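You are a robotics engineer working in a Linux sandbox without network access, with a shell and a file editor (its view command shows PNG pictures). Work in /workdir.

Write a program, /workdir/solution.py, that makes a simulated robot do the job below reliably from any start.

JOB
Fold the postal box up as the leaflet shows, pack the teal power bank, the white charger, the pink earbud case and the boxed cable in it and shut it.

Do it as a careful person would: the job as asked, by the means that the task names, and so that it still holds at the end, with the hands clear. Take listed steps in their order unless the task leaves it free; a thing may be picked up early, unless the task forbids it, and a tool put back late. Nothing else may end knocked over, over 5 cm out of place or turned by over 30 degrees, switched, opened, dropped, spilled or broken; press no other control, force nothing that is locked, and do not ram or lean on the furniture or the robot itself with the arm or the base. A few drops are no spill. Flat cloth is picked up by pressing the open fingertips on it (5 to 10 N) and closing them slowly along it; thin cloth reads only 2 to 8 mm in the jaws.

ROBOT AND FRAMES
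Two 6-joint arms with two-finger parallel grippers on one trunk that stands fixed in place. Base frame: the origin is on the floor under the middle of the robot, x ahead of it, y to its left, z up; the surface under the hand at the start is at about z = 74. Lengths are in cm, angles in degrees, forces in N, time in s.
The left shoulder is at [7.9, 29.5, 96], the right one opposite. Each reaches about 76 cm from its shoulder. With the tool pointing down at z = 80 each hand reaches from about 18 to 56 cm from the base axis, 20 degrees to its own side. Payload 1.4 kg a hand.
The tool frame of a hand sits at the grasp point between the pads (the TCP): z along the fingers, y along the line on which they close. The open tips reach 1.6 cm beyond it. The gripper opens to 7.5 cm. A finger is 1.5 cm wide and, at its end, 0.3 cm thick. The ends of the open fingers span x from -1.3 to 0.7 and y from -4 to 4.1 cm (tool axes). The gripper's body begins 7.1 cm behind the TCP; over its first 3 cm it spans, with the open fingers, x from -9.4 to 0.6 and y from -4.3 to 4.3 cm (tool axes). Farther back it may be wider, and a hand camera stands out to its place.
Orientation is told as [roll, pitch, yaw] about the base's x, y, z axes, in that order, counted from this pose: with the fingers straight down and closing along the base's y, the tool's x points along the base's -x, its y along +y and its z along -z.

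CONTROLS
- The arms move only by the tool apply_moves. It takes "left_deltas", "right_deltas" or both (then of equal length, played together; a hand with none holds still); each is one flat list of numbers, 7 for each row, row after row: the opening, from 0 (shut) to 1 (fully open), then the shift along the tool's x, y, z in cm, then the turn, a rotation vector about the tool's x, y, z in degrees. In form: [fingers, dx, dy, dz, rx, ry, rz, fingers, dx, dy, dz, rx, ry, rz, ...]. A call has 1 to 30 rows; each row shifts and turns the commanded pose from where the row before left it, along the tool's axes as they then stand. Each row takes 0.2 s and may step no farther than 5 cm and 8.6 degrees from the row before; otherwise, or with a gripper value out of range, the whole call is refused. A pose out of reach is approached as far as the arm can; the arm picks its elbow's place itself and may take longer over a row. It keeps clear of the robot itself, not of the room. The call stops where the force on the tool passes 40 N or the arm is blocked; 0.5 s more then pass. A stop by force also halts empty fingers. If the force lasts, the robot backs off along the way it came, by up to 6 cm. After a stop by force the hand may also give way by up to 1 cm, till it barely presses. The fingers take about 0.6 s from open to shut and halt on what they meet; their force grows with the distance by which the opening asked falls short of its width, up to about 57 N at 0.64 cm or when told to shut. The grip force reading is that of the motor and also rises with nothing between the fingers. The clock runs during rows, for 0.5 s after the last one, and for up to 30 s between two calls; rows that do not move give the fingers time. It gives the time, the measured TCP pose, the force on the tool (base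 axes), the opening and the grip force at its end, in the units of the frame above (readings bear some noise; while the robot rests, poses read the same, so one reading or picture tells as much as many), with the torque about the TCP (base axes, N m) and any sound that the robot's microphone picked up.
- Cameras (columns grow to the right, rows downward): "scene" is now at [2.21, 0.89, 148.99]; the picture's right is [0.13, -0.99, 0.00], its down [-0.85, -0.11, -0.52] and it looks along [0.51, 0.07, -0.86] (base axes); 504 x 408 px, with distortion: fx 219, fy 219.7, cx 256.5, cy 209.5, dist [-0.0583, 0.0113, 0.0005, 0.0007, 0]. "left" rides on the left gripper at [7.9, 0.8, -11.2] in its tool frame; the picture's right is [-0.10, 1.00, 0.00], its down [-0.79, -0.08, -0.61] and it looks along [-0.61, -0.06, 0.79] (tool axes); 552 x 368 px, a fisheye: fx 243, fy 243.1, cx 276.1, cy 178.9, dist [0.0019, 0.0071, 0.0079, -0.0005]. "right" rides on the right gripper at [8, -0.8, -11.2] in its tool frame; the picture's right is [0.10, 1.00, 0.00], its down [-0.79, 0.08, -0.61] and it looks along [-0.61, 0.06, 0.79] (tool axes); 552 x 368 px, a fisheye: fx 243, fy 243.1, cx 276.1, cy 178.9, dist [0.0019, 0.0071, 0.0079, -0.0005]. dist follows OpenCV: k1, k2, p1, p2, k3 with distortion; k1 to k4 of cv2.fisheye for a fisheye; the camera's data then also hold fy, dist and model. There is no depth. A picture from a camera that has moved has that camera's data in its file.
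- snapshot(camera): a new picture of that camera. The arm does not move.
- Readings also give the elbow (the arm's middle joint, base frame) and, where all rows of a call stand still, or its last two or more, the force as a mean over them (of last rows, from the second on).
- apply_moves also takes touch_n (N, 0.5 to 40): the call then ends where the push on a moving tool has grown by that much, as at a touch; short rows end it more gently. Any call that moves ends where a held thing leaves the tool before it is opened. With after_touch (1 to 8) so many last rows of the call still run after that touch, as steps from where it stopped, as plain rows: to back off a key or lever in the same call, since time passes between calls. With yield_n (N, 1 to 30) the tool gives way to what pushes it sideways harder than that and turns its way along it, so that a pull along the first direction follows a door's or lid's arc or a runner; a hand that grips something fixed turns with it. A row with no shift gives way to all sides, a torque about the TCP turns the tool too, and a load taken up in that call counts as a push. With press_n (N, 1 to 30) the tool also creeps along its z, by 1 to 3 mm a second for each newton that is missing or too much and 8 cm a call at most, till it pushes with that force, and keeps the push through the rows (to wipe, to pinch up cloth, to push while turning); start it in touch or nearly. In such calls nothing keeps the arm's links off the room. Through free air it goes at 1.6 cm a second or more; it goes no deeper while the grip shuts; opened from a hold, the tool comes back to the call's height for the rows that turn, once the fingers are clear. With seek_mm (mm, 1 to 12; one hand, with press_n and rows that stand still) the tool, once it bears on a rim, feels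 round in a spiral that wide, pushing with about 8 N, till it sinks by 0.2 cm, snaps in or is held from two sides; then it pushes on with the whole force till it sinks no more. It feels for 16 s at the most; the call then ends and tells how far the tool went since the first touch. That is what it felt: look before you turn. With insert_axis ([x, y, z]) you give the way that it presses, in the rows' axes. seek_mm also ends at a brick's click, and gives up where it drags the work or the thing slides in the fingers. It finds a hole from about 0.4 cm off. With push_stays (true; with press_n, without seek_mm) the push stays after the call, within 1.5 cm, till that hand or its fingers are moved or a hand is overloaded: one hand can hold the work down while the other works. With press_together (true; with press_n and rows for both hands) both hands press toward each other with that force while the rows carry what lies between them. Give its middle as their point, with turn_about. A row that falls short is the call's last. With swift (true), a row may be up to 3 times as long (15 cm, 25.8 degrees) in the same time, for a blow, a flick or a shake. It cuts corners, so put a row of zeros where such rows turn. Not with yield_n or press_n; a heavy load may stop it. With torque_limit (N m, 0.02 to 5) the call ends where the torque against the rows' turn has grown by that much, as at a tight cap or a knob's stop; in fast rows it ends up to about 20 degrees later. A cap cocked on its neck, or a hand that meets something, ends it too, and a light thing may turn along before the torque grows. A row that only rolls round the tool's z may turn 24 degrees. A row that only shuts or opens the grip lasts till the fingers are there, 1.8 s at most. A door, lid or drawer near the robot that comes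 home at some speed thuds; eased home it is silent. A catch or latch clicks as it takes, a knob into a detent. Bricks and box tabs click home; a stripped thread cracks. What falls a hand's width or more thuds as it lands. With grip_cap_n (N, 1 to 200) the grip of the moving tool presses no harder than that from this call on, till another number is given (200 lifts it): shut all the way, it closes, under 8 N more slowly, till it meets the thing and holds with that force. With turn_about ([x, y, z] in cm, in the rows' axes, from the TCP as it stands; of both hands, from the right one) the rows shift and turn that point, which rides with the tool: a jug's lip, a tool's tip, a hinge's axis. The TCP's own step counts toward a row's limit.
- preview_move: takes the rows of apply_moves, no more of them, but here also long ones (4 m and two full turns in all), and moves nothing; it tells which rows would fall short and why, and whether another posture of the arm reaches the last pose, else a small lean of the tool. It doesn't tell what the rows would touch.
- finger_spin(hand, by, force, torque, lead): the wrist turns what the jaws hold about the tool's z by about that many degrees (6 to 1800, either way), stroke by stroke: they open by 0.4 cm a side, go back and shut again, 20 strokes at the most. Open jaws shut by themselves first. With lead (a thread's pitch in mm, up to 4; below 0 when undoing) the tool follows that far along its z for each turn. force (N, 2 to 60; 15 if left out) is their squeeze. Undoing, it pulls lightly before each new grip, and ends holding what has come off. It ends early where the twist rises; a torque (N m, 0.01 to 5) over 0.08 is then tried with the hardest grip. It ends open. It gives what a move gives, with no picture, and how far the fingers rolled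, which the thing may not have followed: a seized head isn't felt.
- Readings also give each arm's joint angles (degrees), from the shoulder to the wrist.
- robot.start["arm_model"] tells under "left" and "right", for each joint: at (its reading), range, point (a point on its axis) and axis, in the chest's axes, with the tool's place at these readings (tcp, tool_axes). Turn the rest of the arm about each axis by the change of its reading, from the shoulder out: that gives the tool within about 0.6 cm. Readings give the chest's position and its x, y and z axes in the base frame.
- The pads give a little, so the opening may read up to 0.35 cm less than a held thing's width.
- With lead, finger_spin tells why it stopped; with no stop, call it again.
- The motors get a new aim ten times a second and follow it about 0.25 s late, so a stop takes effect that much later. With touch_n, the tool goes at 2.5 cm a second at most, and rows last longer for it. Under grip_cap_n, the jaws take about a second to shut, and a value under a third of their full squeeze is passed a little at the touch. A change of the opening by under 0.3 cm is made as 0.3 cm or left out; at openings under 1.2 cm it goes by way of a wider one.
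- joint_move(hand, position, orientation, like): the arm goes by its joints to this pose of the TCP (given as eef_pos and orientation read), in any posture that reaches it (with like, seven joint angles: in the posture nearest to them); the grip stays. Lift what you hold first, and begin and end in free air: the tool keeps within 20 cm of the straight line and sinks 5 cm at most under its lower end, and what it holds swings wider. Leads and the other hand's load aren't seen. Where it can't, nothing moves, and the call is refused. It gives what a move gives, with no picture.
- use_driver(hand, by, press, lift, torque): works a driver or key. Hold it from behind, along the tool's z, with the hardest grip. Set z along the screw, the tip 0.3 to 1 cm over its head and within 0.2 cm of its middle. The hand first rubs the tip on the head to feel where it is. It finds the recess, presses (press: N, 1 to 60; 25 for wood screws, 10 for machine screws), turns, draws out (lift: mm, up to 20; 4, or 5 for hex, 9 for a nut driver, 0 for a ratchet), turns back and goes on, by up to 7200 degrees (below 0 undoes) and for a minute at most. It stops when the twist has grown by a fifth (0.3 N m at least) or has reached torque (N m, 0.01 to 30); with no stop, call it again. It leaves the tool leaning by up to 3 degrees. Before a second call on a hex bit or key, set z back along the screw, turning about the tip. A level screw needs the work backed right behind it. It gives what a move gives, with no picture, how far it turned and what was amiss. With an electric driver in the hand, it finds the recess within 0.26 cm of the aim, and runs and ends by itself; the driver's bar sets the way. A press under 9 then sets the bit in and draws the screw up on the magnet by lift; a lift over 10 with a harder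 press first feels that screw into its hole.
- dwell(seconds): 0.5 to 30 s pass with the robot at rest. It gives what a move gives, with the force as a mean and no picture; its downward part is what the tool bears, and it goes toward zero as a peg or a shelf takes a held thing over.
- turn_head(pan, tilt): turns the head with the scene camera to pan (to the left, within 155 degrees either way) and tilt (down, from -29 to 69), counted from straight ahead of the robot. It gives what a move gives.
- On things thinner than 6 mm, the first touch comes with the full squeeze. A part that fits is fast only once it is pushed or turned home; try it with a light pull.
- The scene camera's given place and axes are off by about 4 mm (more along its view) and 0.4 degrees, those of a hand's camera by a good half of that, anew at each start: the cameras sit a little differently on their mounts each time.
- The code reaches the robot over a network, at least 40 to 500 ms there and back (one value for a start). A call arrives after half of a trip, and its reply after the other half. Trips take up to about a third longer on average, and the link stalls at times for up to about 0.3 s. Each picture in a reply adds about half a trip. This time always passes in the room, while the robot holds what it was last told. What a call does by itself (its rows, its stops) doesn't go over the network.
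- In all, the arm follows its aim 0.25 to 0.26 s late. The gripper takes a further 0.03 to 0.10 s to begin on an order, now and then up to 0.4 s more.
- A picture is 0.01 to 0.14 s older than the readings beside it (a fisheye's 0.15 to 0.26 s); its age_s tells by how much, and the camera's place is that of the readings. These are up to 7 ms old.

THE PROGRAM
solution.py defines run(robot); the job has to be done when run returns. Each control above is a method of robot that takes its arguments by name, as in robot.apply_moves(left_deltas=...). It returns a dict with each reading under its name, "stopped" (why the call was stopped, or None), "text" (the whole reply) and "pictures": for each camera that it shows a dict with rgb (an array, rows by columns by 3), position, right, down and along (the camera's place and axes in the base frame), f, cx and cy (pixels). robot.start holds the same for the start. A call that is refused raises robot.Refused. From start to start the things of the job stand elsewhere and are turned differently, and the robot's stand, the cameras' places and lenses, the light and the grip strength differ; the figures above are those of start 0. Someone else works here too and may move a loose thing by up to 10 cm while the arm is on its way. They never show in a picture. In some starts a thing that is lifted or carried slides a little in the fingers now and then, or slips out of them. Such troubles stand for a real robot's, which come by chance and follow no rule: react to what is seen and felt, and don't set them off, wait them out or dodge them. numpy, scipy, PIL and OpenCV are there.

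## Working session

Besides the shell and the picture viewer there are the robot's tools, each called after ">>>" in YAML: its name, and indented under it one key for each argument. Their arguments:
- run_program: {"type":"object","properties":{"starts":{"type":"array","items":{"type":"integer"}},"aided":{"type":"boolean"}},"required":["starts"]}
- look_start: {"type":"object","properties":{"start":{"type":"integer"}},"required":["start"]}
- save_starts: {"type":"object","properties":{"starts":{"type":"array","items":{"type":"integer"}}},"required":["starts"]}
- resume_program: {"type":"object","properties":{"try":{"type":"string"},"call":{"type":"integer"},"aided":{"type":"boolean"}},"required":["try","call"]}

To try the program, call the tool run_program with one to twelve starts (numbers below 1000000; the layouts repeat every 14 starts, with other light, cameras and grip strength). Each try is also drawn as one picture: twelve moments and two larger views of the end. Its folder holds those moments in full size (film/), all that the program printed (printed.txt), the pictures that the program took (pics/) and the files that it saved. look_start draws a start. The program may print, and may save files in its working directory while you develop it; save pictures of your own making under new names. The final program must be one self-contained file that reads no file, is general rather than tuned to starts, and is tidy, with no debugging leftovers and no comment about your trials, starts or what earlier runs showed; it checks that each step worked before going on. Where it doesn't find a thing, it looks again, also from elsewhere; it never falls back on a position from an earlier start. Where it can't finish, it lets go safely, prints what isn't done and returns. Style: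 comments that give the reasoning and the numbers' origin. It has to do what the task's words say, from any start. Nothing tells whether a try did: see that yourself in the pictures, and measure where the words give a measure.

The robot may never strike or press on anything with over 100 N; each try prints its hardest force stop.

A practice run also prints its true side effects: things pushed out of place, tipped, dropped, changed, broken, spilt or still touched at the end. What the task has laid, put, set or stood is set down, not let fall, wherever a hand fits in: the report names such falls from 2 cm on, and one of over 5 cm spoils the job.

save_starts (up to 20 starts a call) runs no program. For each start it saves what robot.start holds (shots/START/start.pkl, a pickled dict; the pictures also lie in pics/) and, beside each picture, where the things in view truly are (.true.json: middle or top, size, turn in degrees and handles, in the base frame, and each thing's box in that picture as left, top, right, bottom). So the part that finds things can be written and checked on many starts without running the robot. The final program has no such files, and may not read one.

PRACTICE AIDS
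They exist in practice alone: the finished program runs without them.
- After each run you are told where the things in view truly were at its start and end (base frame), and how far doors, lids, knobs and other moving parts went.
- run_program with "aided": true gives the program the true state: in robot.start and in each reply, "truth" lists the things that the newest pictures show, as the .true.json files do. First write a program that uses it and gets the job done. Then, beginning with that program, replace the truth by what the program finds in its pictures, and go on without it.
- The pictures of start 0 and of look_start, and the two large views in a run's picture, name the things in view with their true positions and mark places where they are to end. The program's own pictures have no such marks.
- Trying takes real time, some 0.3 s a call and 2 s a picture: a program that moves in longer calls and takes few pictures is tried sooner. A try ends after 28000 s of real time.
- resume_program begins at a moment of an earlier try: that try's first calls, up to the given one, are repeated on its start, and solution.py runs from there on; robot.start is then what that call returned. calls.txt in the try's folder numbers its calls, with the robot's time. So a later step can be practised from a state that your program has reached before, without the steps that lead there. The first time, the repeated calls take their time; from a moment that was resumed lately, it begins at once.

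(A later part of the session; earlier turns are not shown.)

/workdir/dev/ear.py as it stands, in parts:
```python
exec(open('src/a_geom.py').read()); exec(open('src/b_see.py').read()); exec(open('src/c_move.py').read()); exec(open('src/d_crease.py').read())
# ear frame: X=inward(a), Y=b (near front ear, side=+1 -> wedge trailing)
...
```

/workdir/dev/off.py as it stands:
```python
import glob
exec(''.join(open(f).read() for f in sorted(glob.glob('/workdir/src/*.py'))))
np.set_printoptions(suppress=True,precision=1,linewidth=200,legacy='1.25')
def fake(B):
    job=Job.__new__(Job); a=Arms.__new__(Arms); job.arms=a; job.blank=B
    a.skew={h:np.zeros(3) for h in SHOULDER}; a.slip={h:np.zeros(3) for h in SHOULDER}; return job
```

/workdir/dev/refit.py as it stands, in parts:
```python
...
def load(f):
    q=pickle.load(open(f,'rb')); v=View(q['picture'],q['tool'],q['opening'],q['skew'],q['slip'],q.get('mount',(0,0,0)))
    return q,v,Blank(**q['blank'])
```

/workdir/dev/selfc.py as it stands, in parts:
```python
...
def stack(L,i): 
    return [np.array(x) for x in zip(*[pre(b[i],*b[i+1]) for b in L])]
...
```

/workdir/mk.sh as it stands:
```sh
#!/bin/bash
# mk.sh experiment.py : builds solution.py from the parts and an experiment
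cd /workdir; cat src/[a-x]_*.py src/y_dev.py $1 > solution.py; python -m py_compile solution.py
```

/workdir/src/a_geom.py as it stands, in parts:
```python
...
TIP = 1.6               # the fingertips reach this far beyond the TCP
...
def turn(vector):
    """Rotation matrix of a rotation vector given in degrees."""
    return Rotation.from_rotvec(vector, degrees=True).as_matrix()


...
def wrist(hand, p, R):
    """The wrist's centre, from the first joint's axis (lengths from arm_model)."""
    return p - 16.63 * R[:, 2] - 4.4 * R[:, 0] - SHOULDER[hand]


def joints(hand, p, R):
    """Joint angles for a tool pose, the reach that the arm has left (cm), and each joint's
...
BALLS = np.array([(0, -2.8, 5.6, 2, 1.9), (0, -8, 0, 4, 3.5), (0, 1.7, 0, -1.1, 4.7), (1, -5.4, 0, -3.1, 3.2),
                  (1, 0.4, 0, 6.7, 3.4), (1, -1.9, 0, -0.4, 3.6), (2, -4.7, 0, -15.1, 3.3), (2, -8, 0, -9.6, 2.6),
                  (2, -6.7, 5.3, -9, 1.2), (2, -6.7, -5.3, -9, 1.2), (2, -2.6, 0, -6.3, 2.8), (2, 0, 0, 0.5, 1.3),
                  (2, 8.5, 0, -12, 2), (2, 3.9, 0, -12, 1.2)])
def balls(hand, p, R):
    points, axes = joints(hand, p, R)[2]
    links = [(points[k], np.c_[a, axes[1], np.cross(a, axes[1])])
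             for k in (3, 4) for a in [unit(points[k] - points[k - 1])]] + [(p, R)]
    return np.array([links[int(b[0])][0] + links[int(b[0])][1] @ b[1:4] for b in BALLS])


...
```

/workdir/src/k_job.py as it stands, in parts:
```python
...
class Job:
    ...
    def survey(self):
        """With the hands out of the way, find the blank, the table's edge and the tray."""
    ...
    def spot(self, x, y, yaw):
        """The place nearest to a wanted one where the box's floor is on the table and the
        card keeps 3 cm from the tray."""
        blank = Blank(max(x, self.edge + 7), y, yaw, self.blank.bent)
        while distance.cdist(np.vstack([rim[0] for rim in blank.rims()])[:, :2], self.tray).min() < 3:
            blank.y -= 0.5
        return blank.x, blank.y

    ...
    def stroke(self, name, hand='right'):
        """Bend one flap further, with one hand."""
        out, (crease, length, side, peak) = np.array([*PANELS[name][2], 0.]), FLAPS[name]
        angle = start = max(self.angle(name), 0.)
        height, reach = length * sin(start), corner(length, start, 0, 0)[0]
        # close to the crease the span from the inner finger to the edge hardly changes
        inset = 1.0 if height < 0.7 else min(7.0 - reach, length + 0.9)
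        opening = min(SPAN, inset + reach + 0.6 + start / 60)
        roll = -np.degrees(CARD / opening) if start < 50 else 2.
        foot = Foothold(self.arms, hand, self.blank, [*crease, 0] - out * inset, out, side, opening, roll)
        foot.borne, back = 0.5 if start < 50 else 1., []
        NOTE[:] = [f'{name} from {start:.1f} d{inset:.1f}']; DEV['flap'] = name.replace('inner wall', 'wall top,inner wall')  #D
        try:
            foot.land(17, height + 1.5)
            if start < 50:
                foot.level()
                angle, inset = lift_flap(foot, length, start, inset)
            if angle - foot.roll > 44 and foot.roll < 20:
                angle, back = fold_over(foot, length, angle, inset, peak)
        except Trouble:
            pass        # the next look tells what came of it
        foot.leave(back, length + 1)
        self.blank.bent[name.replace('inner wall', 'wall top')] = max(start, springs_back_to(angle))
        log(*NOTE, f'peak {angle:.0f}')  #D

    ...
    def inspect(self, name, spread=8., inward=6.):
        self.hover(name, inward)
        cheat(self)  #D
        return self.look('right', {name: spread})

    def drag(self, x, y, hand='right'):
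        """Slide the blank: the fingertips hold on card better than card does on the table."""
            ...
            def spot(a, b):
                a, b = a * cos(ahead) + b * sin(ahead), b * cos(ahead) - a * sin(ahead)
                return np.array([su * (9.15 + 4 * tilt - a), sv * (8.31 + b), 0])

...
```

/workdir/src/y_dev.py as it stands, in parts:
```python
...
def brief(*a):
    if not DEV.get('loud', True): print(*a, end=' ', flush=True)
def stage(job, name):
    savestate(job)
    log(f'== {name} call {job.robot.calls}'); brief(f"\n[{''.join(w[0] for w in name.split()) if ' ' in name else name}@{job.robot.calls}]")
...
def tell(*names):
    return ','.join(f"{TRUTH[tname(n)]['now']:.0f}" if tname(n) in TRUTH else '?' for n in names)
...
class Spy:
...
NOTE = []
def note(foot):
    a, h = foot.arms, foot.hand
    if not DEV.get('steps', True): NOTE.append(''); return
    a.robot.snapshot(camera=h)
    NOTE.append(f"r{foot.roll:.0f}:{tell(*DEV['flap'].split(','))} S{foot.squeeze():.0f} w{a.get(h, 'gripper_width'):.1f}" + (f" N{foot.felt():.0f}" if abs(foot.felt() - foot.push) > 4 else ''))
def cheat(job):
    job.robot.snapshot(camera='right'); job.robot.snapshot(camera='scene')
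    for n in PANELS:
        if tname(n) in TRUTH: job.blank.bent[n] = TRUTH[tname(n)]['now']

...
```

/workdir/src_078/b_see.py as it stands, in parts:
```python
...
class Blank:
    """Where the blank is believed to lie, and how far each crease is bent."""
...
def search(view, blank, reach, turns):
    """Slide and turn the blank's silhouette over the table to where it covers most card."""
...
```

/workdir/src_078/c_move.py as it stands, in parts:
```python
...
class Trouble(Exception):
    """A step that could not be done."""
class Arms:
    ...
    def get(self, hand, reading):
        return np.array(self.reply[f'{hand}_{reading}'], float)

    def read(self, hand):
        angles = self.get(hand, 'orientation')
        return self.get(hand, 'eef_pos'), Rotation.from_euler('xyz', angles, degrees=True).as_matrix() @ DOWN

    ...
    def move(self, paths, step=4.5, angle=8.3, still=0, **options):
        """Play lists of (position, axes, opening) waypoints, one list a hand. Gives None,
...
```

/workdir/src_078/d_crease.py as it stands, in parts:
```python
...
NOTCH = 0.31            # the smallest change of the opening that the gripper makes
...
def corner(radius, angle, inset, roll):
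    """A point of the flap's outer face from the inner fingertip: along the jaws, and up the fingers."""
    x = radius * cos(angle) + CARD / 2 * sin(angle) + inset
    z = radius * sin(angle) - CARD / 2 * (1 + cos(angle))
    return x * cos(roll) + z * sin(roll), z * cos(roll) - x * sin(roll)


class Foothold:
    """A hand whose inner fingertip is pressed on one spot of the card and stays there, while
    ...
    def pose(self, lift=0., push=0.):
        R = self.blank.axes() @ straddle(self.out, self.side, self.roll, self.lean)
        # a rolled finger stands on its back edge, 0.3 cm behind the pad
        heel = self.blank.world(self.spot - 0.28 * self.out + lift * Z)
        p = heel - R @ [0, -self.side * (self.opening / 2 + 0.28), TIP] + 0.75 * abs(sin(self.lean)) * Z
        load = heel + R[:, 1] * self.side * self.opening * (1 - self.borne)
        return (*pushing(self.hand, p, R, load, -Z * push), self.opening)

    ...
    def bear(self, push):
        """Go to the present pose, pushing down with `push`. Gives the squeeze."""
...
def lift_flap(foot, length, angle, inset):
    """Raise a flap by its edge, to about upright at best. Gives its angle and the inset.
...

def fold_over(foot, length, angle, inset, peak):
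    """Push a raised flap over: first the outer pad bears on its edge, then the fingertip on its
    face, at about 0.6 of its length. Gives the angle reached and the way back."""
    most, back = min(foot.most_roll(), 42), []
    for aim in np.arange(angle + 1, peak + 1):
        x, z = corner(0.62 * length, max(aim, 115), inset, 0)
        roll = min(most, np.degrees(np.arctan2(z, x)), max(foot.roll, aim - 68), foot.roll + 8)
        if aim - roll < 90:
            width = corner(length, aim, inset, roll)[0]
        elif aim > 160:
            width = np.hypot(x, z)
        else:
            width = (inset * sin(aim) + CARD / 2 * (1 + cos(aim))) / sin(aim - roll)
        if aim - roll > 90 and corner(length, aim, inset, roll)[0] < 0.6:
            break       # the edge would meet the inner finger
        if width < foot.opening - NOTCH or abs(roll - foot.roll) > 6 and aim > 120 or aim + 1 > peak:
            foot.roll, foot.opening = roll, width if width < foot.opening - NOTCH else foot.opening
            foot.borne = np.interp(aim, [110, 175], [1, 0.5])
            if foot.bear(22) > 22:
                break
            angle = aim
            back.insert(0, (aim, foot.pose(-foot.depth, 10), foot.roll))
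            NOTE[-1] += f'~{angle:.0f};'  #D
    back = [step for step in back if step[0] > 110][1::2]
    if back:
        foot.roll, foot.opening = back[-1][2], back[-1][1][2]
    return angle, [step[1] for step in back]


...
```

>>> run_program:
  starts: [0,2,6,13]
  aided: true

```text
start 0: the program ran to its end; ended at 178 s after 185 calls; force stops 0; side effects: none; picture: runs/080_start0/film.png
truly, at the start (base frame, cm): postal box middle [42.1, -12.9, 74.1], turned 176.0 degrees; teal power bank middle [62.7, 11.8, 75.7], turned 148.0 degrees; postal box inside top [42.0, -13.1, 74.3], turned 176.0 degrees; white charger middle [55.9, 16.0, 75.7], turned 148.0 degrees; pink earbud case middle [49.6, 20.0, 75.7], turned 148.0 degrees; boxed cable middle [42.8, 24.2, 75.6], turned 148.0 degrees; postal box right side middle [30.5, -12.1, 74.1], turned to 0.0 degrees (shut 90.0, open 0.0); postal box right front ear middle [31.3, -0.9, 74.1], turned to -0.0 degrees (shut 90.0, open 0.0); postal box front wall middle [42.8, -1.8, 74.1], turned to -0.0 degrees (shut 90.0, open 0.0); postal box wall top middle [43.0, 0.9, 74.1], turned to -0.0 degrees (shut 90.0, open 0.0); postal box inner wall middle [43.2, 3.6, 74.1], turned to 0.0 degrees (shut 90.0, open 0.0); postal box right back ear middle [29.8, -23.1, 74.1], turned to 0.0 degrees (shut 90.0, open 0.0); postal box back wall middle [41.3, -23.9, 74.1], turned to -0.0 degrees (shut 90.0, open 0.0); work tray middle [52.9, 18.4, 74.3], turned 148.0 degrees; postal box left side middle [53.6, -13.7, 74.1], turned to 0.0 degrees (shut 90.0, open 0.0); postal box left front ear middle [54.4, -2.5, 74.1], turned to -0.0 degrees (shut 90.0, open 0.0)
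truly, at the end (base frame, cm): postal box middle [39.6, -14.4, 74.1], turned 178.0 degrees; teal power bank middle [62.7, 11.8, 75.7], turned 148.0 degrees; postal box inside top [39.6, -14.5, 74.3], turned 178.0 degrees; white charger middle [55.9, 16.0, 75.7], turned 148.0 degrees; pink earbud case middle [49.6, 20.0, 75.7], turned 148.0 degrees; boxed cable middle [42.8, 24.2, 75.6], turned 148.0 degrees; postal box left side middle [51.2, -14.7, 74.2], turned to 0.0 degrees (shut 90.0, open 0.0); postal box left back ear middle [50.8, -25.7, 74.2], turned to 0.3 degrees (shut 90.0, open 0.0); postal box back wall middle [39.2, -25.4, 74.2], turned to 0.0 degrees (shut 90.0, open 0.0); postal box left front ear middle [51.5, -3.5, 74.2], turned to 0.0 degrees (shut 90.0, open 0.0); postal box left lid wing middle [49.4, -36.6, 74.2], turned to 0.0 degrees (shut 90.0, open 0.0); postal box front wall middle [40.0, -3.3, 74.2], turned to 0.2 degrees (shut 90.0, open 0.0); postal box wall top middle [40.0, -0.5, 74.2], turned to -0.0 degrees (shut 90.0, open 0.0); postal box lid middle [38.9, -36.0, 74.2], turned to -0.0 degrees (shut 90.0, open 0.0); box leaflet middle [73.4, -21.8, 87.3], turned -76.0 degrees; postal box right side middle [28.0, -14.0, 74.2], turned to 0.1 degrees (shut 90.0, open 0.0)
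truly, parts that move: postal box right side turns from 90 (shut) to 0 (open) degrees: 0 at the start, 0 to 9.4 on the way, 0.1 at the end; postal box right front ear turns from 90 (shut) to 0 (open) degrees: -0 at the start, -0 to -0 on the way, 0 at the end; postal box front wall turns from 90 (shut) to 0 (open) degrees: -0 at the start, -0 to 0.2 on the way, 0.2 at the end; postal box wall top turns from 90 (shut) to 0 (open) degrees: -0 at the start, -0 to -0 on the way, -0 at the end; postal box inner wall turns from 90 (shut) to 0 (open) degrees: 0 at the start, 0 to 0 on the way, -0 at the end; postal box right back ear turns from 90 (shut) to 0 (open) degrees: 0 at the start, 0 to 0.2 on the way, 0.2 at the end; postal box back wall turns from 90 (shut) to 0 (open) degrees: -0 at the start, -0 to 0.1 on the way, 0 at the end; postal box left side turns from 90 (shut) to 0 (open) degrees: 0 at the start, 0 to 10.9 on the way, 0 at the end
edge 21.5 
[ns@90] 40,-14,-2 b9 l25 -> 0 [ 0.  -0.1] 0; b14 l25 -> 0 [0. 0.] 0; b12 l5 -> -0 [ 0.1 -0.2] 1; 
[fs@138] 39,-14,-2 STOP travel other arm; short by 0. b9 l5 -> 0 [ 0.  -0.1] 0; b14 l5 -> 0 [0. 0.] 0; b12 l5 -> 0 [0.1 0. ] 0;

start 2: the program ran to its end; ended at 173 s after 181 calls; force stops 1, the hardest at 47 N; side effects: none; picture: runs/080_start2/film.png
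truly, at the start (base frame, cm): postal box middle [35.9, -11.2, 74.1], turned -159.0 degrees; teal power bank middle [39.8, 27.6, 75.7], turned -26.0 degrees; postal box inside top [36.0, -11.4, 74.3], turned -159.0 degrees; white charger middle [47.0, 24.1, 75.7], turned -26.0 degrees; pink earbud case middle [53.6, 20.8, 75.7], turned -26.0 degrees; boxed cable middle [60.8, 17.3, 75.6], turned -26.0 degrees; postal box front wall middle [31.8, -0.9, 74.1], turned to -0.0 degrees (shut 90.0, open 0.0); postal box right front ear middle [21.0, -5.0, 74.1], turned to -0.0 degrees (shut 90.0, open 0.0); postal box wall top middle [30.8, 1.6, 74.1], turned to -0.0 degrees (shut 90.0, open 0.0); postal box inner wall middle [29.9, 4.1, 74.1], turned to 0.0 degrees (shut 90.0, open 0.0); postal box right side middle [25.1, -15.4, 74.1], turned to 0.0 degrees (shut 90.0, open 0.0); postal box left front ear middle [42.5, 3.5, 74.1], turned to -0.0 degrees (shut 90.0, open 0.0); postal box left side middle [46.7, -7.0, 74.1], turned to 0.0 degrees (shut 90.0, open 0.0); postal box right back ear middle [29.2, -25.7, 74.1], turned to 0.0 degrees (shut 90.0, open 0.0); postal box back wall middle [40.0, -21.5, 74.1], turned to -0.0 degrees (shut 90.0, open 0.0); postal box left back ear middle [50.7, -17.3, 74.1], turned to 0.0 degrees (shut 90.0, open 0.0)
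truly, at the end (base frame, cm): postal box middle [41.4, -15.7, 74.2], turned -166.0 degrees; teal power bank middle [39.8, 27.6, 75.7], turned -26.0 degrees; postal box inside top [41.4, -15.8, 74.3], turned -166.0 degrees; white charger middle [47.0, 24.1, 75.7], turned -26.0 degrees; pink earbud case middle [53.6, 20.8, 75.7], turned -26.0 degrees; boxed cable middle [60.8, 17.3, 75.6], turned -26.0 degrees; postal box left side middle [52.6, -12.8, 74.2], turned to 0.0 degrees (shut 90.0, open 0.0); postal box left back ear middle [55.3, -23.5, 74.2], turned to 0.3 degrees (shut 90.0, open 0.0); postal box right side middle [30.2, -18.5, 74.2], turned to 0.3 degrees (shut 90.0, open 0.0); postal box left front ear middle [49.8, -1.9, 74.2], turned to 0.2 degrees (shut 90.0, open 0.0); postal box back wall middle [44.1, -26.4, 74.1], turned to -0.0 degrees (shut 90.0, open 0.0); box leaflet middle [67.5, -21.5, 87.3], turned -82.0 degrees; postal box right back ear middle [32.9, -29.2, 74.2], turned to 0.3 degrees (shut 90.0, open 0.0); postal box front wall middle [38.7, -4.9, 74.2], turned to 0.2 degrees (shut 90.0, open 0.0); postal box right front ear middle [27.4, -7.6, 74.2], turned to 0.3 degrees (shut 90.0, open 0.0); postal box wall top middle [38.0, -2.3, 74.2], turned to -0.0 degrees (shut 90.0, open 0.0)
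truly, parts that move: postal box front wall turns from 90 (shut) to 0 (open) degrees: -0 at the start, -0 to 0.2 on the way, 0.2 at the end; postal box right front ear turns from 90 (shut) to 0 (open) degrees: -0 at the start, -0 to 0.3 on the way, 0.3 at the end; postal box wall top turns from 90 (shut) to 0 (open) degrees: -0 at the start, -0 to -0 on the way, -0 at the end; postal box inner wall turns from 90 (shut) to 0 (open) degrees: 0 at the start, 0 to 0 on the way, -0 at the end; postal box right side turns from 90 (shut) to 0 (open) degrees: 0 at the start, 0 to 8.2 on the way, 0.3 at the end; postal box left front ear turns from 90 (shut) to 0 (open) degrees: -0 at the start, -0 to 0.3 on the way, 0.2 at the end; postal box left side turns from 90 (shut) to 0 (open) degrees: 0 at the start, 0 to 1.7 on the way, 0 at the end; postal box right back ear turns from 90 (shut) to 0 (open) degrees: 0 at the start, 0 to 0.4 on the way, 0.3 at the end
edge 18.75 
[ns@90] 39,-13,17 STOP travel robot's body; short by b9 l25 -> 0 [0. 0.] 0; STOP sweep  5 (right hand): force 47 N  b14 l25 -> 0 [ 0.  -0.2] -1; b12 l5 -> 0 [0.9 0.2] 0; 
[fs@138] 40,-14,16 STOP travel other arm; short by 2. STOP land other arm; short by 0. STOP land other arm; short by 0. b9 l0 -> 0 [ 0.1 -0.1] -1; b14 l0 -> 0 [0.1 0. ] 0; b12 l0 -> 0 [ 0.1 -0.1] 0; STOP travel other arm; short by 0.

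start 6: the program crashed; ended at 142 s after 143 calls; force stops 0; side effects: none; picture: runs/080_start6/film.png
truly, at the start (base frame, cm): postal box middle [45.8, -15.0, 74.1], turned -178.0 degrees; teal power bank middle [52.9, 14.8, 75.7], turned 5.0 degrees; postal box inside top [45.8, -15.2, 74.3], turned -178.0 degrees; white charger middle [60.8, 15.6, 75.7], turned 5.0 degrees; pink earbud case middle [68.2, 16.1, 75.7], turned 5.0 degrees; boxed cable middle [76.2, 16.8, 75.6], turned 5.0 degrees; postal box right side middle [34.2, -15.5, 74.1], turned to 0.0 degrees (shut 90.0, open 0.0); postal box right front ear middle [33.8, -4.3, 74.1], turned to -0.0 degrees (shut 90.0, open 0.0); postal box right back ear middle [34.7, -26.5, 74.1], turned to 0.0 degrees (shut 90.0, open 0.0); postal box front wall middle [45.4, -4.0, 74.1], turned to -0.0 degrees (shut 90.0, open 0.0); postal box wall top middle [45.2, -1.2, 74.1], turned to -0.0 degrees (shut 90.0, open 0.0); postal box inner wall middle [45.1, 1.5, 74.1], turned to 0.0 degrees (shut 90.0, open 0.0); postal box back wall middle [46.2, -26.1, 74.1], turned to -0.0 degrees (shut 90.0, open 0.0); postal box right lid wing middle [36.1, -37.4, 74.1], turned to 0.0 degrees (shut 90.0, open 0.0); postal box left side middle [57.3, -14.6, 74.1], turned to 0.0 degrees (shut 90.0, open 0.0); postal box left front ear middle [56.9, -3.4, 74.1], turned to -0.0 degrees (shut 90.0, open 0.0)
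truly, at the end (base frame, cm): postal box middle [42.6, -16.5, 74.2], turned -163.0 degrees; teal power bank middle [52.9, 14.8, 75.7], turned 5.0 degrees; postal box inside top [42.7, -16.6, 74.3], turned -163.0 degrees; white charger middle [60.8, 15.6, 75.7], turned 5.0 degrees; pink earbud case middle [68.2, 16.1, 75.7], turned 5.0 degrees; boxed cable middle [76.2, 16.8, 75.6], turned 5.0 degrees; postal box left side middle [53.7, -13.0, 74.1], turned to -0.0 degrees (shut 90.0, open 0.0); postal box left back ear middle [56.9, -23.5, 74.2], turned to 0.3 degrees (shut 90.0, open 0.0); postal box inner wall middle [37.7, -0.7, 74.3], turned to -0.0 degrees (shut 90.0, open 0.0); postal box wall top middle [38.5, -3.3, 74.2], turned to 0.0 degrees (shut 90.0, open 0.0); postal box front wall middle [39.3, -5.9, 74.2], turned to 0.9 degrees (shut 90.0, open 0.0); postal box right front ear middle [29.1, -8.9, 76.0], turned to 0.0 degrees (shut 90.0, open 0.0); postal box left front ear middle [50.3, -2.3, 74.2], turned to 1.3 degrees (shut 90.0, open 0.0); postal box back wall middle [45.9, -27.0, 74.2], turned to 0.0 degrees (shut 90.0, open 0.0); postal box left lid wing middle [59.3, -34.3, 74.2], turned to 0.0 degrees (shut 90.0, open 0.0); postal box lid middle [49.1, -37.1, 74.2], turned to -0.0 degrees (shut 90.0, open 0.0)
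truly, parts that move: postal box right side turns from 90 (shut) to 0 (open) degrees: 0 at the start, -1.9 to 91 on the way, 49.1 at the end; postal box right front ear turns from 90 (shut) to 0 (open) degrees: -0 at the start, -0 to -0 on the way, 0 at the end; postal box right back ear turns from 90 (shut) to 0 (open) degrees: 0 at the start, 0 to 0.2 on the way, 0.2 at the end; postal box front wall turns from 90 (shut) to 0 (open) degrees: -0 at the start, -0 to 6 on the way, 0.9 at the end; postal box wall top turns from 90 (shut) to 0 (open) degrees: -0 at the start, -0 to -0 on the way, 0 at the end; postal box inner wall turns from 90 (shut) to 0 (open) degrees: 0 at the start, 0 to 0 on the way, -0 at the end; postal box back wall turns from 90 (shut) to 0 (open) degrees: -0 at the start, -1.5 to 0.1 on the way, 0 at the end; postal box right lid wing turns from 90 (shut) to 0 (open) degrees: 0 at the start, 0 to 0 on the way, 0 at the end
edge 31.75 
[ns@90] 40,-14,5 b9 l25 -> 19 [ 1.3 -0.9] 6; b14 l25 -> 37 [ 0.8 -0.6] 5; b12 l5 -> 49 [ 0.3 -0.2] 1; 
[fs@138] 43,-16,17 STOP travel other arm; short by 4. STOP land other arm; short by 1. STOP land other arm; short by 0. STOP bear other arm; short by 4. Traceback (most recent call last):
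  File "<frozen runpy>", line 203, in _run_module_as_main
  File "<frozen runpy>", line 88, in _run_code
  File "solution.py", line 1467, in run
    P = job.sweep_path(name, 0, 135, most=m); job.arms.travel('right', *P[0][0], clear=6.5); foot = job.hold('left', spots, P[0] + P[1][::3] + P[2][-1:])
                                                                                                    ~~~~~~~~^^^^^^^^^^^^^^^^^^^^^^^^^^^^^^^^^^^^^^^^^^^^^
  File "solution.py", line 997, in hold
    foot.land(push, 7)
    ~~~~~~~~~^^^^^^^^^
  File "solution.py", line 639, in land
    self.bear(push)
    ~~~~~~~~~^^^^^^
  File "solution.py", line 621, in bear
    raise Trouble('the hand was stopped')
<run_path>.Trouble: the hand was stopped

start 13: the program ran to its end; ended at 177 s after 179 calls; force stops 6, the hardest at 52 N; side effects: none; picture: runs/080_start13/film.png
truly, at the start (base frame, cm): postal box middle [36.2, -5.5, 74.1], turned -178.0 degrees; teal power bank middle [59.1, 18.7, 75.7], turned 155.0 degrees; postal box inside top [36.2, -5.7, 74.3], turned -178.0 degrees; white charger middle [51.8, 22.0, 75.7], turned 155.0 degrees; pink earbud case middle [45.1, 25.3, 75.7], turned 155.0 degrees; boxed cable middle [37.9, 28.7, 75.6], turned 155.0 degrees; postal box right side middle [24.6, -5.9, 74.1], turned to 0.0 degrees (shut 90.0, open 0.0); postal box right front ear middle [24.2, 5.3, 74.1], turned to -0.0 degrees (shut 90.0, open 0.0); postal box front wall middle [35.7, 5.6, 74.1], turned to -0.0 degrees (shut 90.0, open 0.0); postal box wall top middle [35.6, 8.3, 74.1], turned to -0.0 degrees (shut 90.0, open 0.0); postal box right back ear middle [25.0, -16.9, 74.1], turned to 0.0 degrees (shut 90.0, open 0.0);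 postal box inner wall middle [35.6, 11.0, 74.1], turned to 0.0 degrees (shut 90.0, open 0.0); postal box back wall middle [36.6, -16.6, 74.1], turned to -0.0 degrees (shut 90.0, open 0.0); postal box left side middle [47.7, -5.1, 74.1], turned to 0.0 degrees (shut 90.0, open 0.0); postal box left front ear middle [47.3, 6.2, 74.1], turned to -0.0 degrees (shut 90.0, open 0.0); work tray middle [48.6, 24.1, 74.3], turned 155.0 degrees
truly, at the end (base frame, cm): postal box middle [42.2, -14.0, 74.1], turned -179.0 degrees; teal power bank middle [59.1, 18.7, 75.7], turned 155.0 degrees; postal box inside top [42.2, -14.2, 74.3], turned -179.0 degrees; white charger middle [51.8, 22.0, 75.7], turned 155.0 degrees; pink earbud case middle [45.1, 25.3, 75.7], turned 155.0 degrees; boxed cable middle [37.9, 28.7, 75.6], turned 155.0 degrees; postal box left side middle [53.7, -13.9, 74.2], turned to 1.0 degrees (shut 90.0, open 0.0); postal box left back ear middle [53.8, -24.9, 74.2], turned to 0.5 degrees (shut 90.0, open 0.0); box leaflet middle [67.1, -23.7, 87.3], turned -90.0 degrees; postal box back wall middle [42.3, -25.1, 74.1], turned to 0.0 degrees (shut 90.0, open 0.0); postal box left front ear middle [53.6, -2.6, 74.2], turned to 0.3 degrees (shut 90.0, open 0.0); postal box front wall middle [42.0, -2.9, 74.2], turned to 0.2 degrees (shut 90.0, open 0.0); postal box left lid wing middle [53.0, -35.8, 74.2], turned to 0.0 degrees (shut 90.0, open 0.0); postal box wall top middle [42.0, -0.2, 74.2], turned to -0.1 degrees (shut 90.0, open 0.0); postal box lid middle [42.4, -35.6, 74.1], turned to -0.0 degrees (shut 90.0, open 0.0); postal box inner wall middle [41.9, 2.5, 74.2], turned to -0.0 degrees (shut 90.0, open 0.0)
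truly, parts that move: postal box right side turns from 90 (shut) to 0 (open) degrees: 0 at the start, 0 to 0.5 on the way, 0.5 at the end; postal box right front ear turns from 90 (shut) to 0 (open) degrees: -0 at the start, -0 to 0.3 on the way, 0.3 at the end; postal box front wall turns from 90 (shut) to 0 (open) degrees: -0 at the start, -0 to 0.4 on the way, 0.2 at the end; postal box wall top turns from 90 (shut) to 0 (open) degrees: -0 at the start, -0.1 to -0 on the way, -0.1 at the end; postal box right back ear turns from 90 (shut) to 0 (open) degrees: 0 at the start, 0 to 0.4 on the way, 0.4 at the end; postal box inner wall turns from 90 (shut) to 0 (open) degrees: 0 at the start, 0 to 0 on the way, -0 at the end; postal box back wall turns from 90 (shut) to 0 (open) degrees: -0 at the start, -0 to 0.1 on the way, 0 at the end; postal box left side turns from 90 (shut) to 0 (open) degrees: 0 at the start, 0 to 7.6 on the way, 1 at the end
edge 19.75 
[ns@90] 39,-13,2 STOP travel robot's body; short by STOP sweep  3 (right hand): force 40 N  STOP sweep  4 (right hand): force 46 N  b9 l25 -> 0 [ 0.1 -0.2] 0; STOP sweep  3 (right hand): force 40 N  STOP sweep  5 (right hand): force 52 N  b14 l25 -> 0 [0.4 0.1] 1; b12 l5 -> 0 [2.6 0.6] -1; 
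[fs@137] 42,-13,3 STOP travel 25 (right hand): force 40 N  STOP travel other arm; short by 1. STOP travel  3 (right hand): force 40 N  b9 l0 -> 1 [ 0.2 -0.2] 0; b14 l0 -> 0 [-0.2 -0.2] -1; b12 l0 -> 1 [0. 0.] 0;
```

```bash
cd /workdir; for s in 0 2 6 13; do echo "-- $s"; grep "sweep" runs/080_start$s/detail.txt | cut -c1-250; done
```

```text
-- 0
sweep near side (25, 1, 0)  (5.74,-0.08|0,0) (3.63,0.35|0,1) (3.39,0.81|-0,-1) (3.23,1.39|-1,-0) (3.01,1.86|0,-1) (2.79,2.74|0,-1) (1.78,3.43|0,0) (0.01,3.76|0,0)
sweep near side (25, 1, 0)  (5.65,0.05|-0,1) (2.83,0.62|0,-0) (2.70,1.04|-0,-1) (2.50,1.57|1,-1) (2.55,2.08|-0,-1) (2.53,2.79|-0,-1) (1.83,3.43|-1,0) (0.05,3.80|0,-1)
sweep near side (5, 1, 0)  (5.73,0.03|0,7) (4.71,0.13|5,-1) (4.66,0.45|5,-2) (4.60,0.88|4,-4) (2.23,1.48|0,-1) (1.59,2.30|-0,-1) (1.27,3.43|-0,-1) (0.08,3.96|1,0)
sweep far side (5, 1, 0)  (5.33,0.12|-3,4) (4.85,-0.01|6,10) (4.62,0.14|3,4) (4.35,0.27|5,-1) (4.31,0.59|6,-1) (2.17,1.49|3,-1) (1.01,2.71|2,-1) (-0.24,3.28|2,-1)
sweep far side (5, 1, 0)  (5.64,0.12|-3,4) (4.79,-0.19|9,12) (4.63,0.02|4,6) (4.22,0.17|7,4) (4.22,0.36|9,-1) (4.14,0.96|9,-4) (0.73,2.49|3,0) (-0.16,3.31|2,-1)
sweep far side (5, 1, 0)  (5.54,0.15|-1,4) (4.92,-0.05|7,13) (4.94,0.02|9,8) (4.27,0.21|8,2) (4.26,0.47|8,-2) (4.15,1.13|9,-4) (0.89,2.66|3,-1) (-0.06,3.33|2,-1)
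-- 2
sweep near side (25, 1, 0)  (5.99,0.01|6,14) (5.81,0.01|17,28) (3.28,1.05|1,-1) (2.67,1.86|0,-1) (2.47,2.45|-1,-1) (2.35,3.25|-1,-1) (1.53,3.86|1,-0) (-0.24,4.07|1,-1)
   STOP sweep<run<<module> stopped in row 5 (right hand): force 47 N 
sweep near side (25, 1, 0)  (6.05,-0.00|6,16) (6.07,0.02|3,10) (1.41,1.68|0,-0) (1.29,2.21|-0,-1) (1.27,2.64|-0,-1) (1.62,3.34|0,-1) (1.16,3.82|0,0) (-0.57,4.05|1,0)
sweep near side (5, 1, 0)  (5.35,0.07|1,1) (4.13,0.10|5,-0) (3.90,0.46|4,-1) (3.82,0.96|5,-2) (3.73,1.50|5,-3) (1.01,2.63|-0,-0) (0.69,3.64|-0,-0) (-0.19,3.99|0,-0)
sweep far side (0, 1, 0)  (5.88,0.78|2,9) (5.48,0.70|5,13) (4.97,0.78|6,8) (4.28,0.85|5,3) (2.36,1.12|-2,0) (1.72,1.67|1,0) (0.95,2.78|2,-0) (-0.34,3.42|1,0)
sweep far side (0, 1, 0)  (5.87,0.72|-1,8) (5.21,0.48|6,15) (5.37,0.72|10,11) (4.49,0.75|4,7) (3.33,0.86|6,5) (0.72,1.17|3,-1) (0.31,2.53|3,0) (-0.22,3.41|2,0)
sweep far side (0, 1, 0)  (5.88,0.78|3,11) (5.31,0.60|7,14) (5.45,0.81|7,10) (4.36,0.79|3,3) (2.92,0.95|5,2) (0.97,1.41|-1,-0) (0.51,2.68|3,0) (-0.12,3.50|3,-2)
-- 6
sweep near side (25, 1, 0)  (5.33,-0.95|1,4) (4.58,-0.96|10,13) (4.54,-0.63|2,-2) (4.46,-0.16|2,-2) (4.33,0.39|3,-4) (4.12,1.24|4,-3) (3.77,2.19|4,-4) (3.18,2.70|8,-3)
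sweep near side (25, 1, 0)  (5.01,0.25|-0,1) (3.89,0.35|3,1) (3.67,0.80|1,-2) (3.45,1.17|3,-2) (3.19,1.56|4,-3) (2.78,2.19|2,-4) (2.05,2.91|3,-4) (0.92,3.14|6,0)
sweep near side (5, 1, 0)  (4.70,1.50|1,0) (3.81,1.51|3,1) (3.64,1.76|2,0) (3.22,2.17|4,0) (2.74,2.54|6,2) (1.96,3.01|4,0) (0.84,3.39|5,-1) (0.14,3.21|6,3)
-- 13
   STOP sweep<run<<module> stopped in row 3 (right hand): force 40 N 
   STOP sweep<run<<module> stopped in row 4 (right hand): force 46 N 
sweep near side (25, 1, 0)  (5.79,0.34|2,4) (5.78,0.30|4,11) (5.55,0.34|13,13) (3.39,1.45|0,-0) (2.74,2.14|0,-1) (2.60,2.98|0,-1) (1.71,3.61|0,-1) (-0.16,3.88|0,-0)
   STOP sweep<run<<module> stopped in row 3 (right hand): force 40 N 
   STOP sweep<run<<module> stopped in row 5 (right hand): force 52 N 
sweep near side (25, 1, 0)  (5.57,0.33|2,3) (5.57,0.29|3,7) (2.53,1.17|-0,1) (2.29,1.73|1,-1) (2.22,2.20|-1,-1) (2.19,2.98|-0,-0) (1.59,3.63|-1,-1) (-0.15,3.98|0,-1)
sweep near side (5, 1, 0)  (5.39,0.12|0,1) (2.49,0.15|1,0) (2.23,0.61|1,-1) (1.82,1.13|-1,-1) (1.56,1.61|-0,0) (1.29,2.46|1,-1) (0.98,3.51|1,0) (-0.12,4.03|1,0)
   STOP travel<sweep<run stopped in row 3 (right hand): force 40 N 
sweep far side (0, 1, 0)  (5.28,0.71|-3,5) (4.72,0.24|4,6) (4.24,0.30|4,3) (4.27,0.49|3,-0) (2.54,0.88|1,-0) (1.67,1.54|3,-1) (0.93,2.73|3,-1) (-0.22,3.32|1,-1)
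sweep far side (0, 1, 0)  (5.08,0.54|-4,4) (4.54,0.11|4,11) (3.91,0.16|2,4) (3.93,0.27|6,2) (3.83,0.51|8,-1) (3.63,0.94|6,-2) (0.16,2.25|2,-1) (-0.39,3.34|2,-0)
sweep far side (0, 1, 0)  (5.38,0.31|-1,1) (4.88,0.20|7,10) (4.01,0.22|2,1) (4.02,0.38|3,-0) (1.74,0.66|-1,0) (0.97,1.28|2,-0) (0.45,2.50|2,-1) (-0.22,3.27|2,-1)
```

```bash
cd /workdir; mv src/l_sweep.py dev/l_sweep.py; cat > tmp/a.py <<'E'
exec(open('/workdir/dev/off.py').read())
import pickle,re
D=[d for s in (0,2,6,13) for d in pickle.load(open(f'runs/080_start{s}/pv.pkl','rb'))]
print(len(D)); import collections
for h,P,t in [d for d in D if 'body' in d[2]][:2]: print(len(P),t[:400])
print(collections.Counter(tuple(sorted(set(re.findall(r"the arm [a-z' ]+",t)))) for h,P,t in D))
E
python tmp/a.py
```

```text
280
30 right hand would fall short: row 21, 22, 23, 24, 25, 26, 27, 28, 29, 30 (row 21: the arm would meet the robot's body; short by 0.8 cm and 0.0 degrees; no clear posture reaches the last pose from here)
30 right hand would fall short: row 23, 24, 25, 26, 27, 28, 29, 30 (row 23: the arm would meet the robot's body; short by 0.7 cm and 0.0 degrees; no clear posture reaches the last pose from here)
Counter({("the arm would meet the robot's body",): 276, (): 4})
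```

```bash
cd /workdir; cat > tmp/a.py <<'E'
exec(open('/workdir/dev/off.py').read())
import pickle,re
from scipy.optimize import least_squares
D=[d for s in (0,2,6,13) for d in pickle.load(open(f'runs/080_start{s}/pv.pkl','rb'))]
B=[]
for h,P,t in D:
    m=re.search(r"\(row (\d+): the arm would meet the robot's body; short by ([\d.]+)",t)
    if not m or int(m[1])==1: continue
    p,R=P[int(m[1])-1]; b=balls(h,p+X*float(m[2]),R); b[:,1]*=(-1 if h=='right' else 1); B.append(b)
B=np.array(B); print(len(B))
k=np.argmin(B[:,:,0]-BALLS[:,4],axis=1); e=B[np.arange(len(B)),k]-np.c_[BALLS[k,4],0*k,0*k]
for y in range(-20,55,5):
    s=(e[:,1]>=y)&(e[:,1]<y+5)
    if s.any(): print(y,s.sum(),np.percentile(e[s,0],[0,25,50,75,100]).round(1),e[s,2].min().round(),e[s,2].max().round())
E
python tmp/a.py
```

```text
273
-15 6 [ 9.9 13.2 14.5 16.2 17.6] 90.0 109.0
-10 10 [ 4.9 10.7 12.8 13.7 16.5] 85.0 110.0
-5 20 [-0.3  7.8 10.4 12.6 17.2] 87.0 113.0
0 29 [ 0.5  7.4 11.  13.7 18.1] 87.0 113.0
5 38 [ 3.8  9.  11.3 15.6 18.1] 81.0 116.0
10 36 [ 0.7  8.3 11.  15.  17.5] 80.0 114.0
15 17 [ 1.8  5.3  7.9 15.  16.8] 85.0 116.0
20 27 [ 1.9 10.1 13.1 15.  17.9] 78.0 115.0
25 24 [ 0.2  5.5 10.  11.8 16.2] 88.0 117.0
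30 24 [ 3.4  7.3 11.6 14.1 17.4] 82.0 117.0
35 19 [ 6.4  9.6 13.4 14.5 17.5] 84.0 119.0
40 10 [ 5.2  9.3 13.1 16.1 17.3] 86.0 115.0
45 9 [ 7.4 10.1 14.6 15.5 16.5] 82.0 108.0
50 2 [10.7 11.7 12.6 13.5 14.4] 85.0 99.0
```

```bash
cd /workdir; cat >> tmp/a.py <<'E'
def seg(p,a,b):
    t=np.clip((p-a)@(b-a)/((b-a)@(b-a)),0,1); return np.linalg.norm(p-a-t[...,None]*(b-a),axis=-1)
def box(p,c,h): q=abs(p-c)-h; return np.linalg.norm(np.maximum(q,0),axis=-1)+np.minimum(q.max(-1),0)
def model(x,parts=False):
    b=B.copy(); b[...,1]=abs(b[...,1])
    d=np.stack([seg(b,np.array([x[0],0,x[1]]),np.array([x[0],30,x[1]]))-x[2], np.hypot(b[...,0]-x[3],b[...,1])-x[4], seg(b,np.array([x[5],30,x[6]]),np.array([x[5],30,x[7]]))-x[8]])-BALLS[:,4]
    return d.min(2).argmin(0) if parts else d.min((0,2))
best=None;rng=np.random.default_rng(0)
for k in range(40):
    r=least_squares(model,np.array([0,92,6,0,8,6,88,98,6])+rng.normal(0,3,9),loss='soft_l1')
    if best is None or r.cost<best.cost: best=r
print(best.x,np.percentile(model(best.x),[0,5,25,50,75,95,100]),np.bincount(model(best.x,True)))
W=[];
for h,P,t in D:
    m=re.search(r"\(row (\d+): the arm would meet the robot's body; short by ([\d.]+)",t)
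    if not m or int(m[1])==1: continue
    p,R=P[int(m[1])-1]; p=p+X*float(m[2]); W.append([*wrist(h,p,R)*[1,1 if h=='left' else -1,1],*joints(h,p,R)[0]])
W=np.array(W); rho=np.hypot(W[:,0],W[:,1]); e=model(best.x)
print(np.c_[W,rho,e][np.argsort(-e)[:8]]); print(np.percentile(rho,[0,10,50,90,100]))
E
python tmp/a.py | tail -11
```

```text
50 2 [10.7 11.7 12.6 13.5 14.4] 85.0 99.0
[ 20.2  87.4  -0.1 -12.3  12.8  -4.5  64.4  64.4  30.5] [-6.5 -2.4 -0.8  0.   0.7  2.3  5.2] [169   1 103]
[[ 11.2  12.5   7.  -48.2 -23.9 151.2  34.4  65.7  20.4  16.7   5.2]
 [  9.7  11.9   7.8 -50.9 -30.3 152.9  35.2  90.7  50.6  15.3   4.3]
 [ 12.2  18.2   4.2 -56.1  -3.2 142.9  32.8  80.2  43.3  21.9   4.2]
 [ 16.7  15.    0.3 -42.    8.  142.9  32.1  75.   96.2  22.5   3.5]
 [ 11.    9.4   6.5 -40.5 -31.9 156.8  32.2  98.4  58.4  14.4   3.5]
 [ 14.7  23.9  -3.6 -58.3  35.1 119.8  66.8  61.9  36.6  28.1   3.4]
 [  8.    6.6   5.4 -39.4 -52.2 167.2  27.3 103.8  67.7  10.4   3.4]
 [ 17.4   9.8   6.2 -29.4 -12.4 145.7  33.4  88.4   6.6  20.    3.3]]
[ 8.9 15.2 22.8 35.4 48.1]
```

```bash
cd /workdir; cat >> tmp/a.py <<'E'
T=[]
for h,P,t in D:
    m=re.search(r"\(row (\d+): the arm would meet the robot's body; short by ([\d.]+)",t)
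    if not m or int(m[1])==1: continue
    p,R=P[int(m[1])-1]; p=p+X*float(m[2]); pts=joints(h,p,R)[2][0]; f=[1,1 if h=='left' else -1,1]
    T.append([*p*f,*pts[4]*f,*pts[3]*f,*pts[2]*f,*(p+R@[8,0,-11.2])*f])
T=np.array(T)
for k,n in enumerate(('tcp','wrist','j4','elbow','cam')): print(n,[np.percentile(T[:,3*k+a],[0,10,50,90,100]).round(0).tolist() for a in range(3)])
im=np.full((500,1000,3),255,np.uint8)
for t in T:
    for k,c in ((0,(255,0,0)),(1,(0,0,255)),(2,(0,160,0))):
        cv2.circle(im,(int(150+6*t[3*k+1]),int(400-8*t[3*k])),2,c,-1)
    cv2.circle(im,(int(700+6*t[3]),int(700-5*t[5])),2,(0,0,255),-1)
cv2.line(im,(0,400),(600,400),(0,0,0));cv2.line(im,(150,0),(150,500),(0,0,0));cv2.circle(im,(330,352),6,(0,0,0))
cv2.imwrite('tmp/o.png',im)
E
python tmp/a.py | tail -5
```

```text
tcp [[14.0, 20.0, 24.0, 30.0, 40.0], [-8.0, -2.0, 17.0, 38.0, 44.0], [76.0, 78.0, 83.0, 87.0, 88.0]]
wrist [[7.0, 15.0, 20.0, 24.0, 29.0], [-15.0, -3.0, 14.0, 41.0, 54.0], [81.0, 90.0, 97.0, 102.0, 105.0]]
j4 [[7.0, 13.0, 19.0, 25.0, 29.0], [-17.0, -3.0, 15.0, 40.0, 58.0], [86.0, 97.0, 104.0, 109.0, 112.0]]
elbow [[-14.0, -0.0, 9.0, 15.0, 26.0], [6.0, 14.0, 26.0, 36.0, 47.0], [108.0, 116.0, 121.0, 122.0, 122.0]]
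cam [[3.0, 10.0, 19.0, 29.0, 35.0], [-9.0, 3.0, 19.0, 36.0, 51.0], [76.0, 85.0, 92.0, 98.0, 101.0]]
```

```bash
cd /workdir; python - <<'E'
s=open('src/d_crease.py').read()
s=s.replace('''def fold_over(foot''','''def work_up(foot, length, angle, inset, force=14., swing=10.):
    """Raise a flap whose edge is already on the pad. Under a plain squeeze the edge sticks
    there, so the outer finger rubs to and fro along it, which frees it to slide upward."""
    out, reach = foot.out, corner(length, angle, 0, 0)[0]
    foot.opening = min(foot.opening - NOTCH, reach + inset - 0.05)
    squeeze = foot.bear(24)
    for _ in range(3):
        if squeeze > 3.5:
            break
        foot.opening -= NOTCH
        squeeze = foot.bear(24)
    inset = foot.arms.get(foot.hand, 'gripper_width') - reach
    for _ in range(14):
        if angle > 56:
            break
        if squeeze < force - 8:
            foot.opening -= NOTCH
        path = []
        for spin in (swing, swing, 0, 0) * 2:
            # this way round, the finger's upright edge does the rubbing
            foot.out = turn(Z * spin * foot.side) @ out
            path.append(foot.pose(-foot.depth, 24))
        if foot.arms.move({foot.hand: path}):
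            raise Trouble('the hand was stopped')
        squeeze = foot.squeeze()
        angle = np.degrees(np.arccos(np.clip((foot.arms.get(foot.hand, 'gripper_width') - inset) / length, 0, 1)))
        note(foot); NOTE[-1] += f'~{angle:.0f};'  #D
    return angle, inset


def fold_over(foot''')
open('src/d_crease.py','w').write(s)
s=open('src/k_job.py').read()
s=s.replace('''                angle, inset = lift_flap(foot, length, start, inset)
''','''                if start > DEV.get('rub', (99,))[0]: angle, inset = work_up(foot, length, start, inset, *DEV['rub'][1:])
                else: angle, inset = lift_flap(foot, length, start, inset)
''')
open('src/k_job.py','w').write(s)
E
cat > tmp/a.py <<'E'
exec(open('/workdir/dev/off.py').read())
for side in (1,-1):
    f=Foothold(None,'right',Blank(0,0,0),(0,0),turn(Z*10*side)@X,side,6.); p,R,_=f.pose()
    print(side,[(p+R@[x,side*3,TIP])[0].round(2) for x in (0.7,-2)])
E
python tmp/a.py
cat > tmp/e.py <<'E'
def run(robot):
    DEV.update(loud=False, steps=False, quiet=False, maxstops=8)
    job = Job(Spy(robot)); job.survey(); brief(f'edge {job.edge}')
    k = int(job.edge * 4) % 2
    for name, x0 in (('near side', max(39, job.edge + 16)), ('far side', 38)):
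        DEV['rub'] = (4, (14, 22)[k], 10); k = 1 - k; stage(job, name); brief(DEV['rub'])
        for n in range(3):
            job.inspect(name, spread=0.1); brief(f'{job.blank.bent[name]:.0f}({job.blank.x:.0f},{job.blank.yaw:.0f})')
            if job.blank.bent[name] > 60: break
            x, y = job.spot(x0, -15, job.blank.yaw)
            if np.hypot(x - job.blank.x, y - job.blank.y) > 2: job.drag(x, y); job.inspect(name, spread=0.1)
            DEV['steps'] = job.blank.bent[name] > 4 and n == 1
            job.stroke(name); DEV['steps'] = False
        else: cheat(job); brief(tell(name))
E
./mk.sh tmp/e.py
```

```text
1 [5.79, 6.26]
-1 [5.79, 6.26]
```

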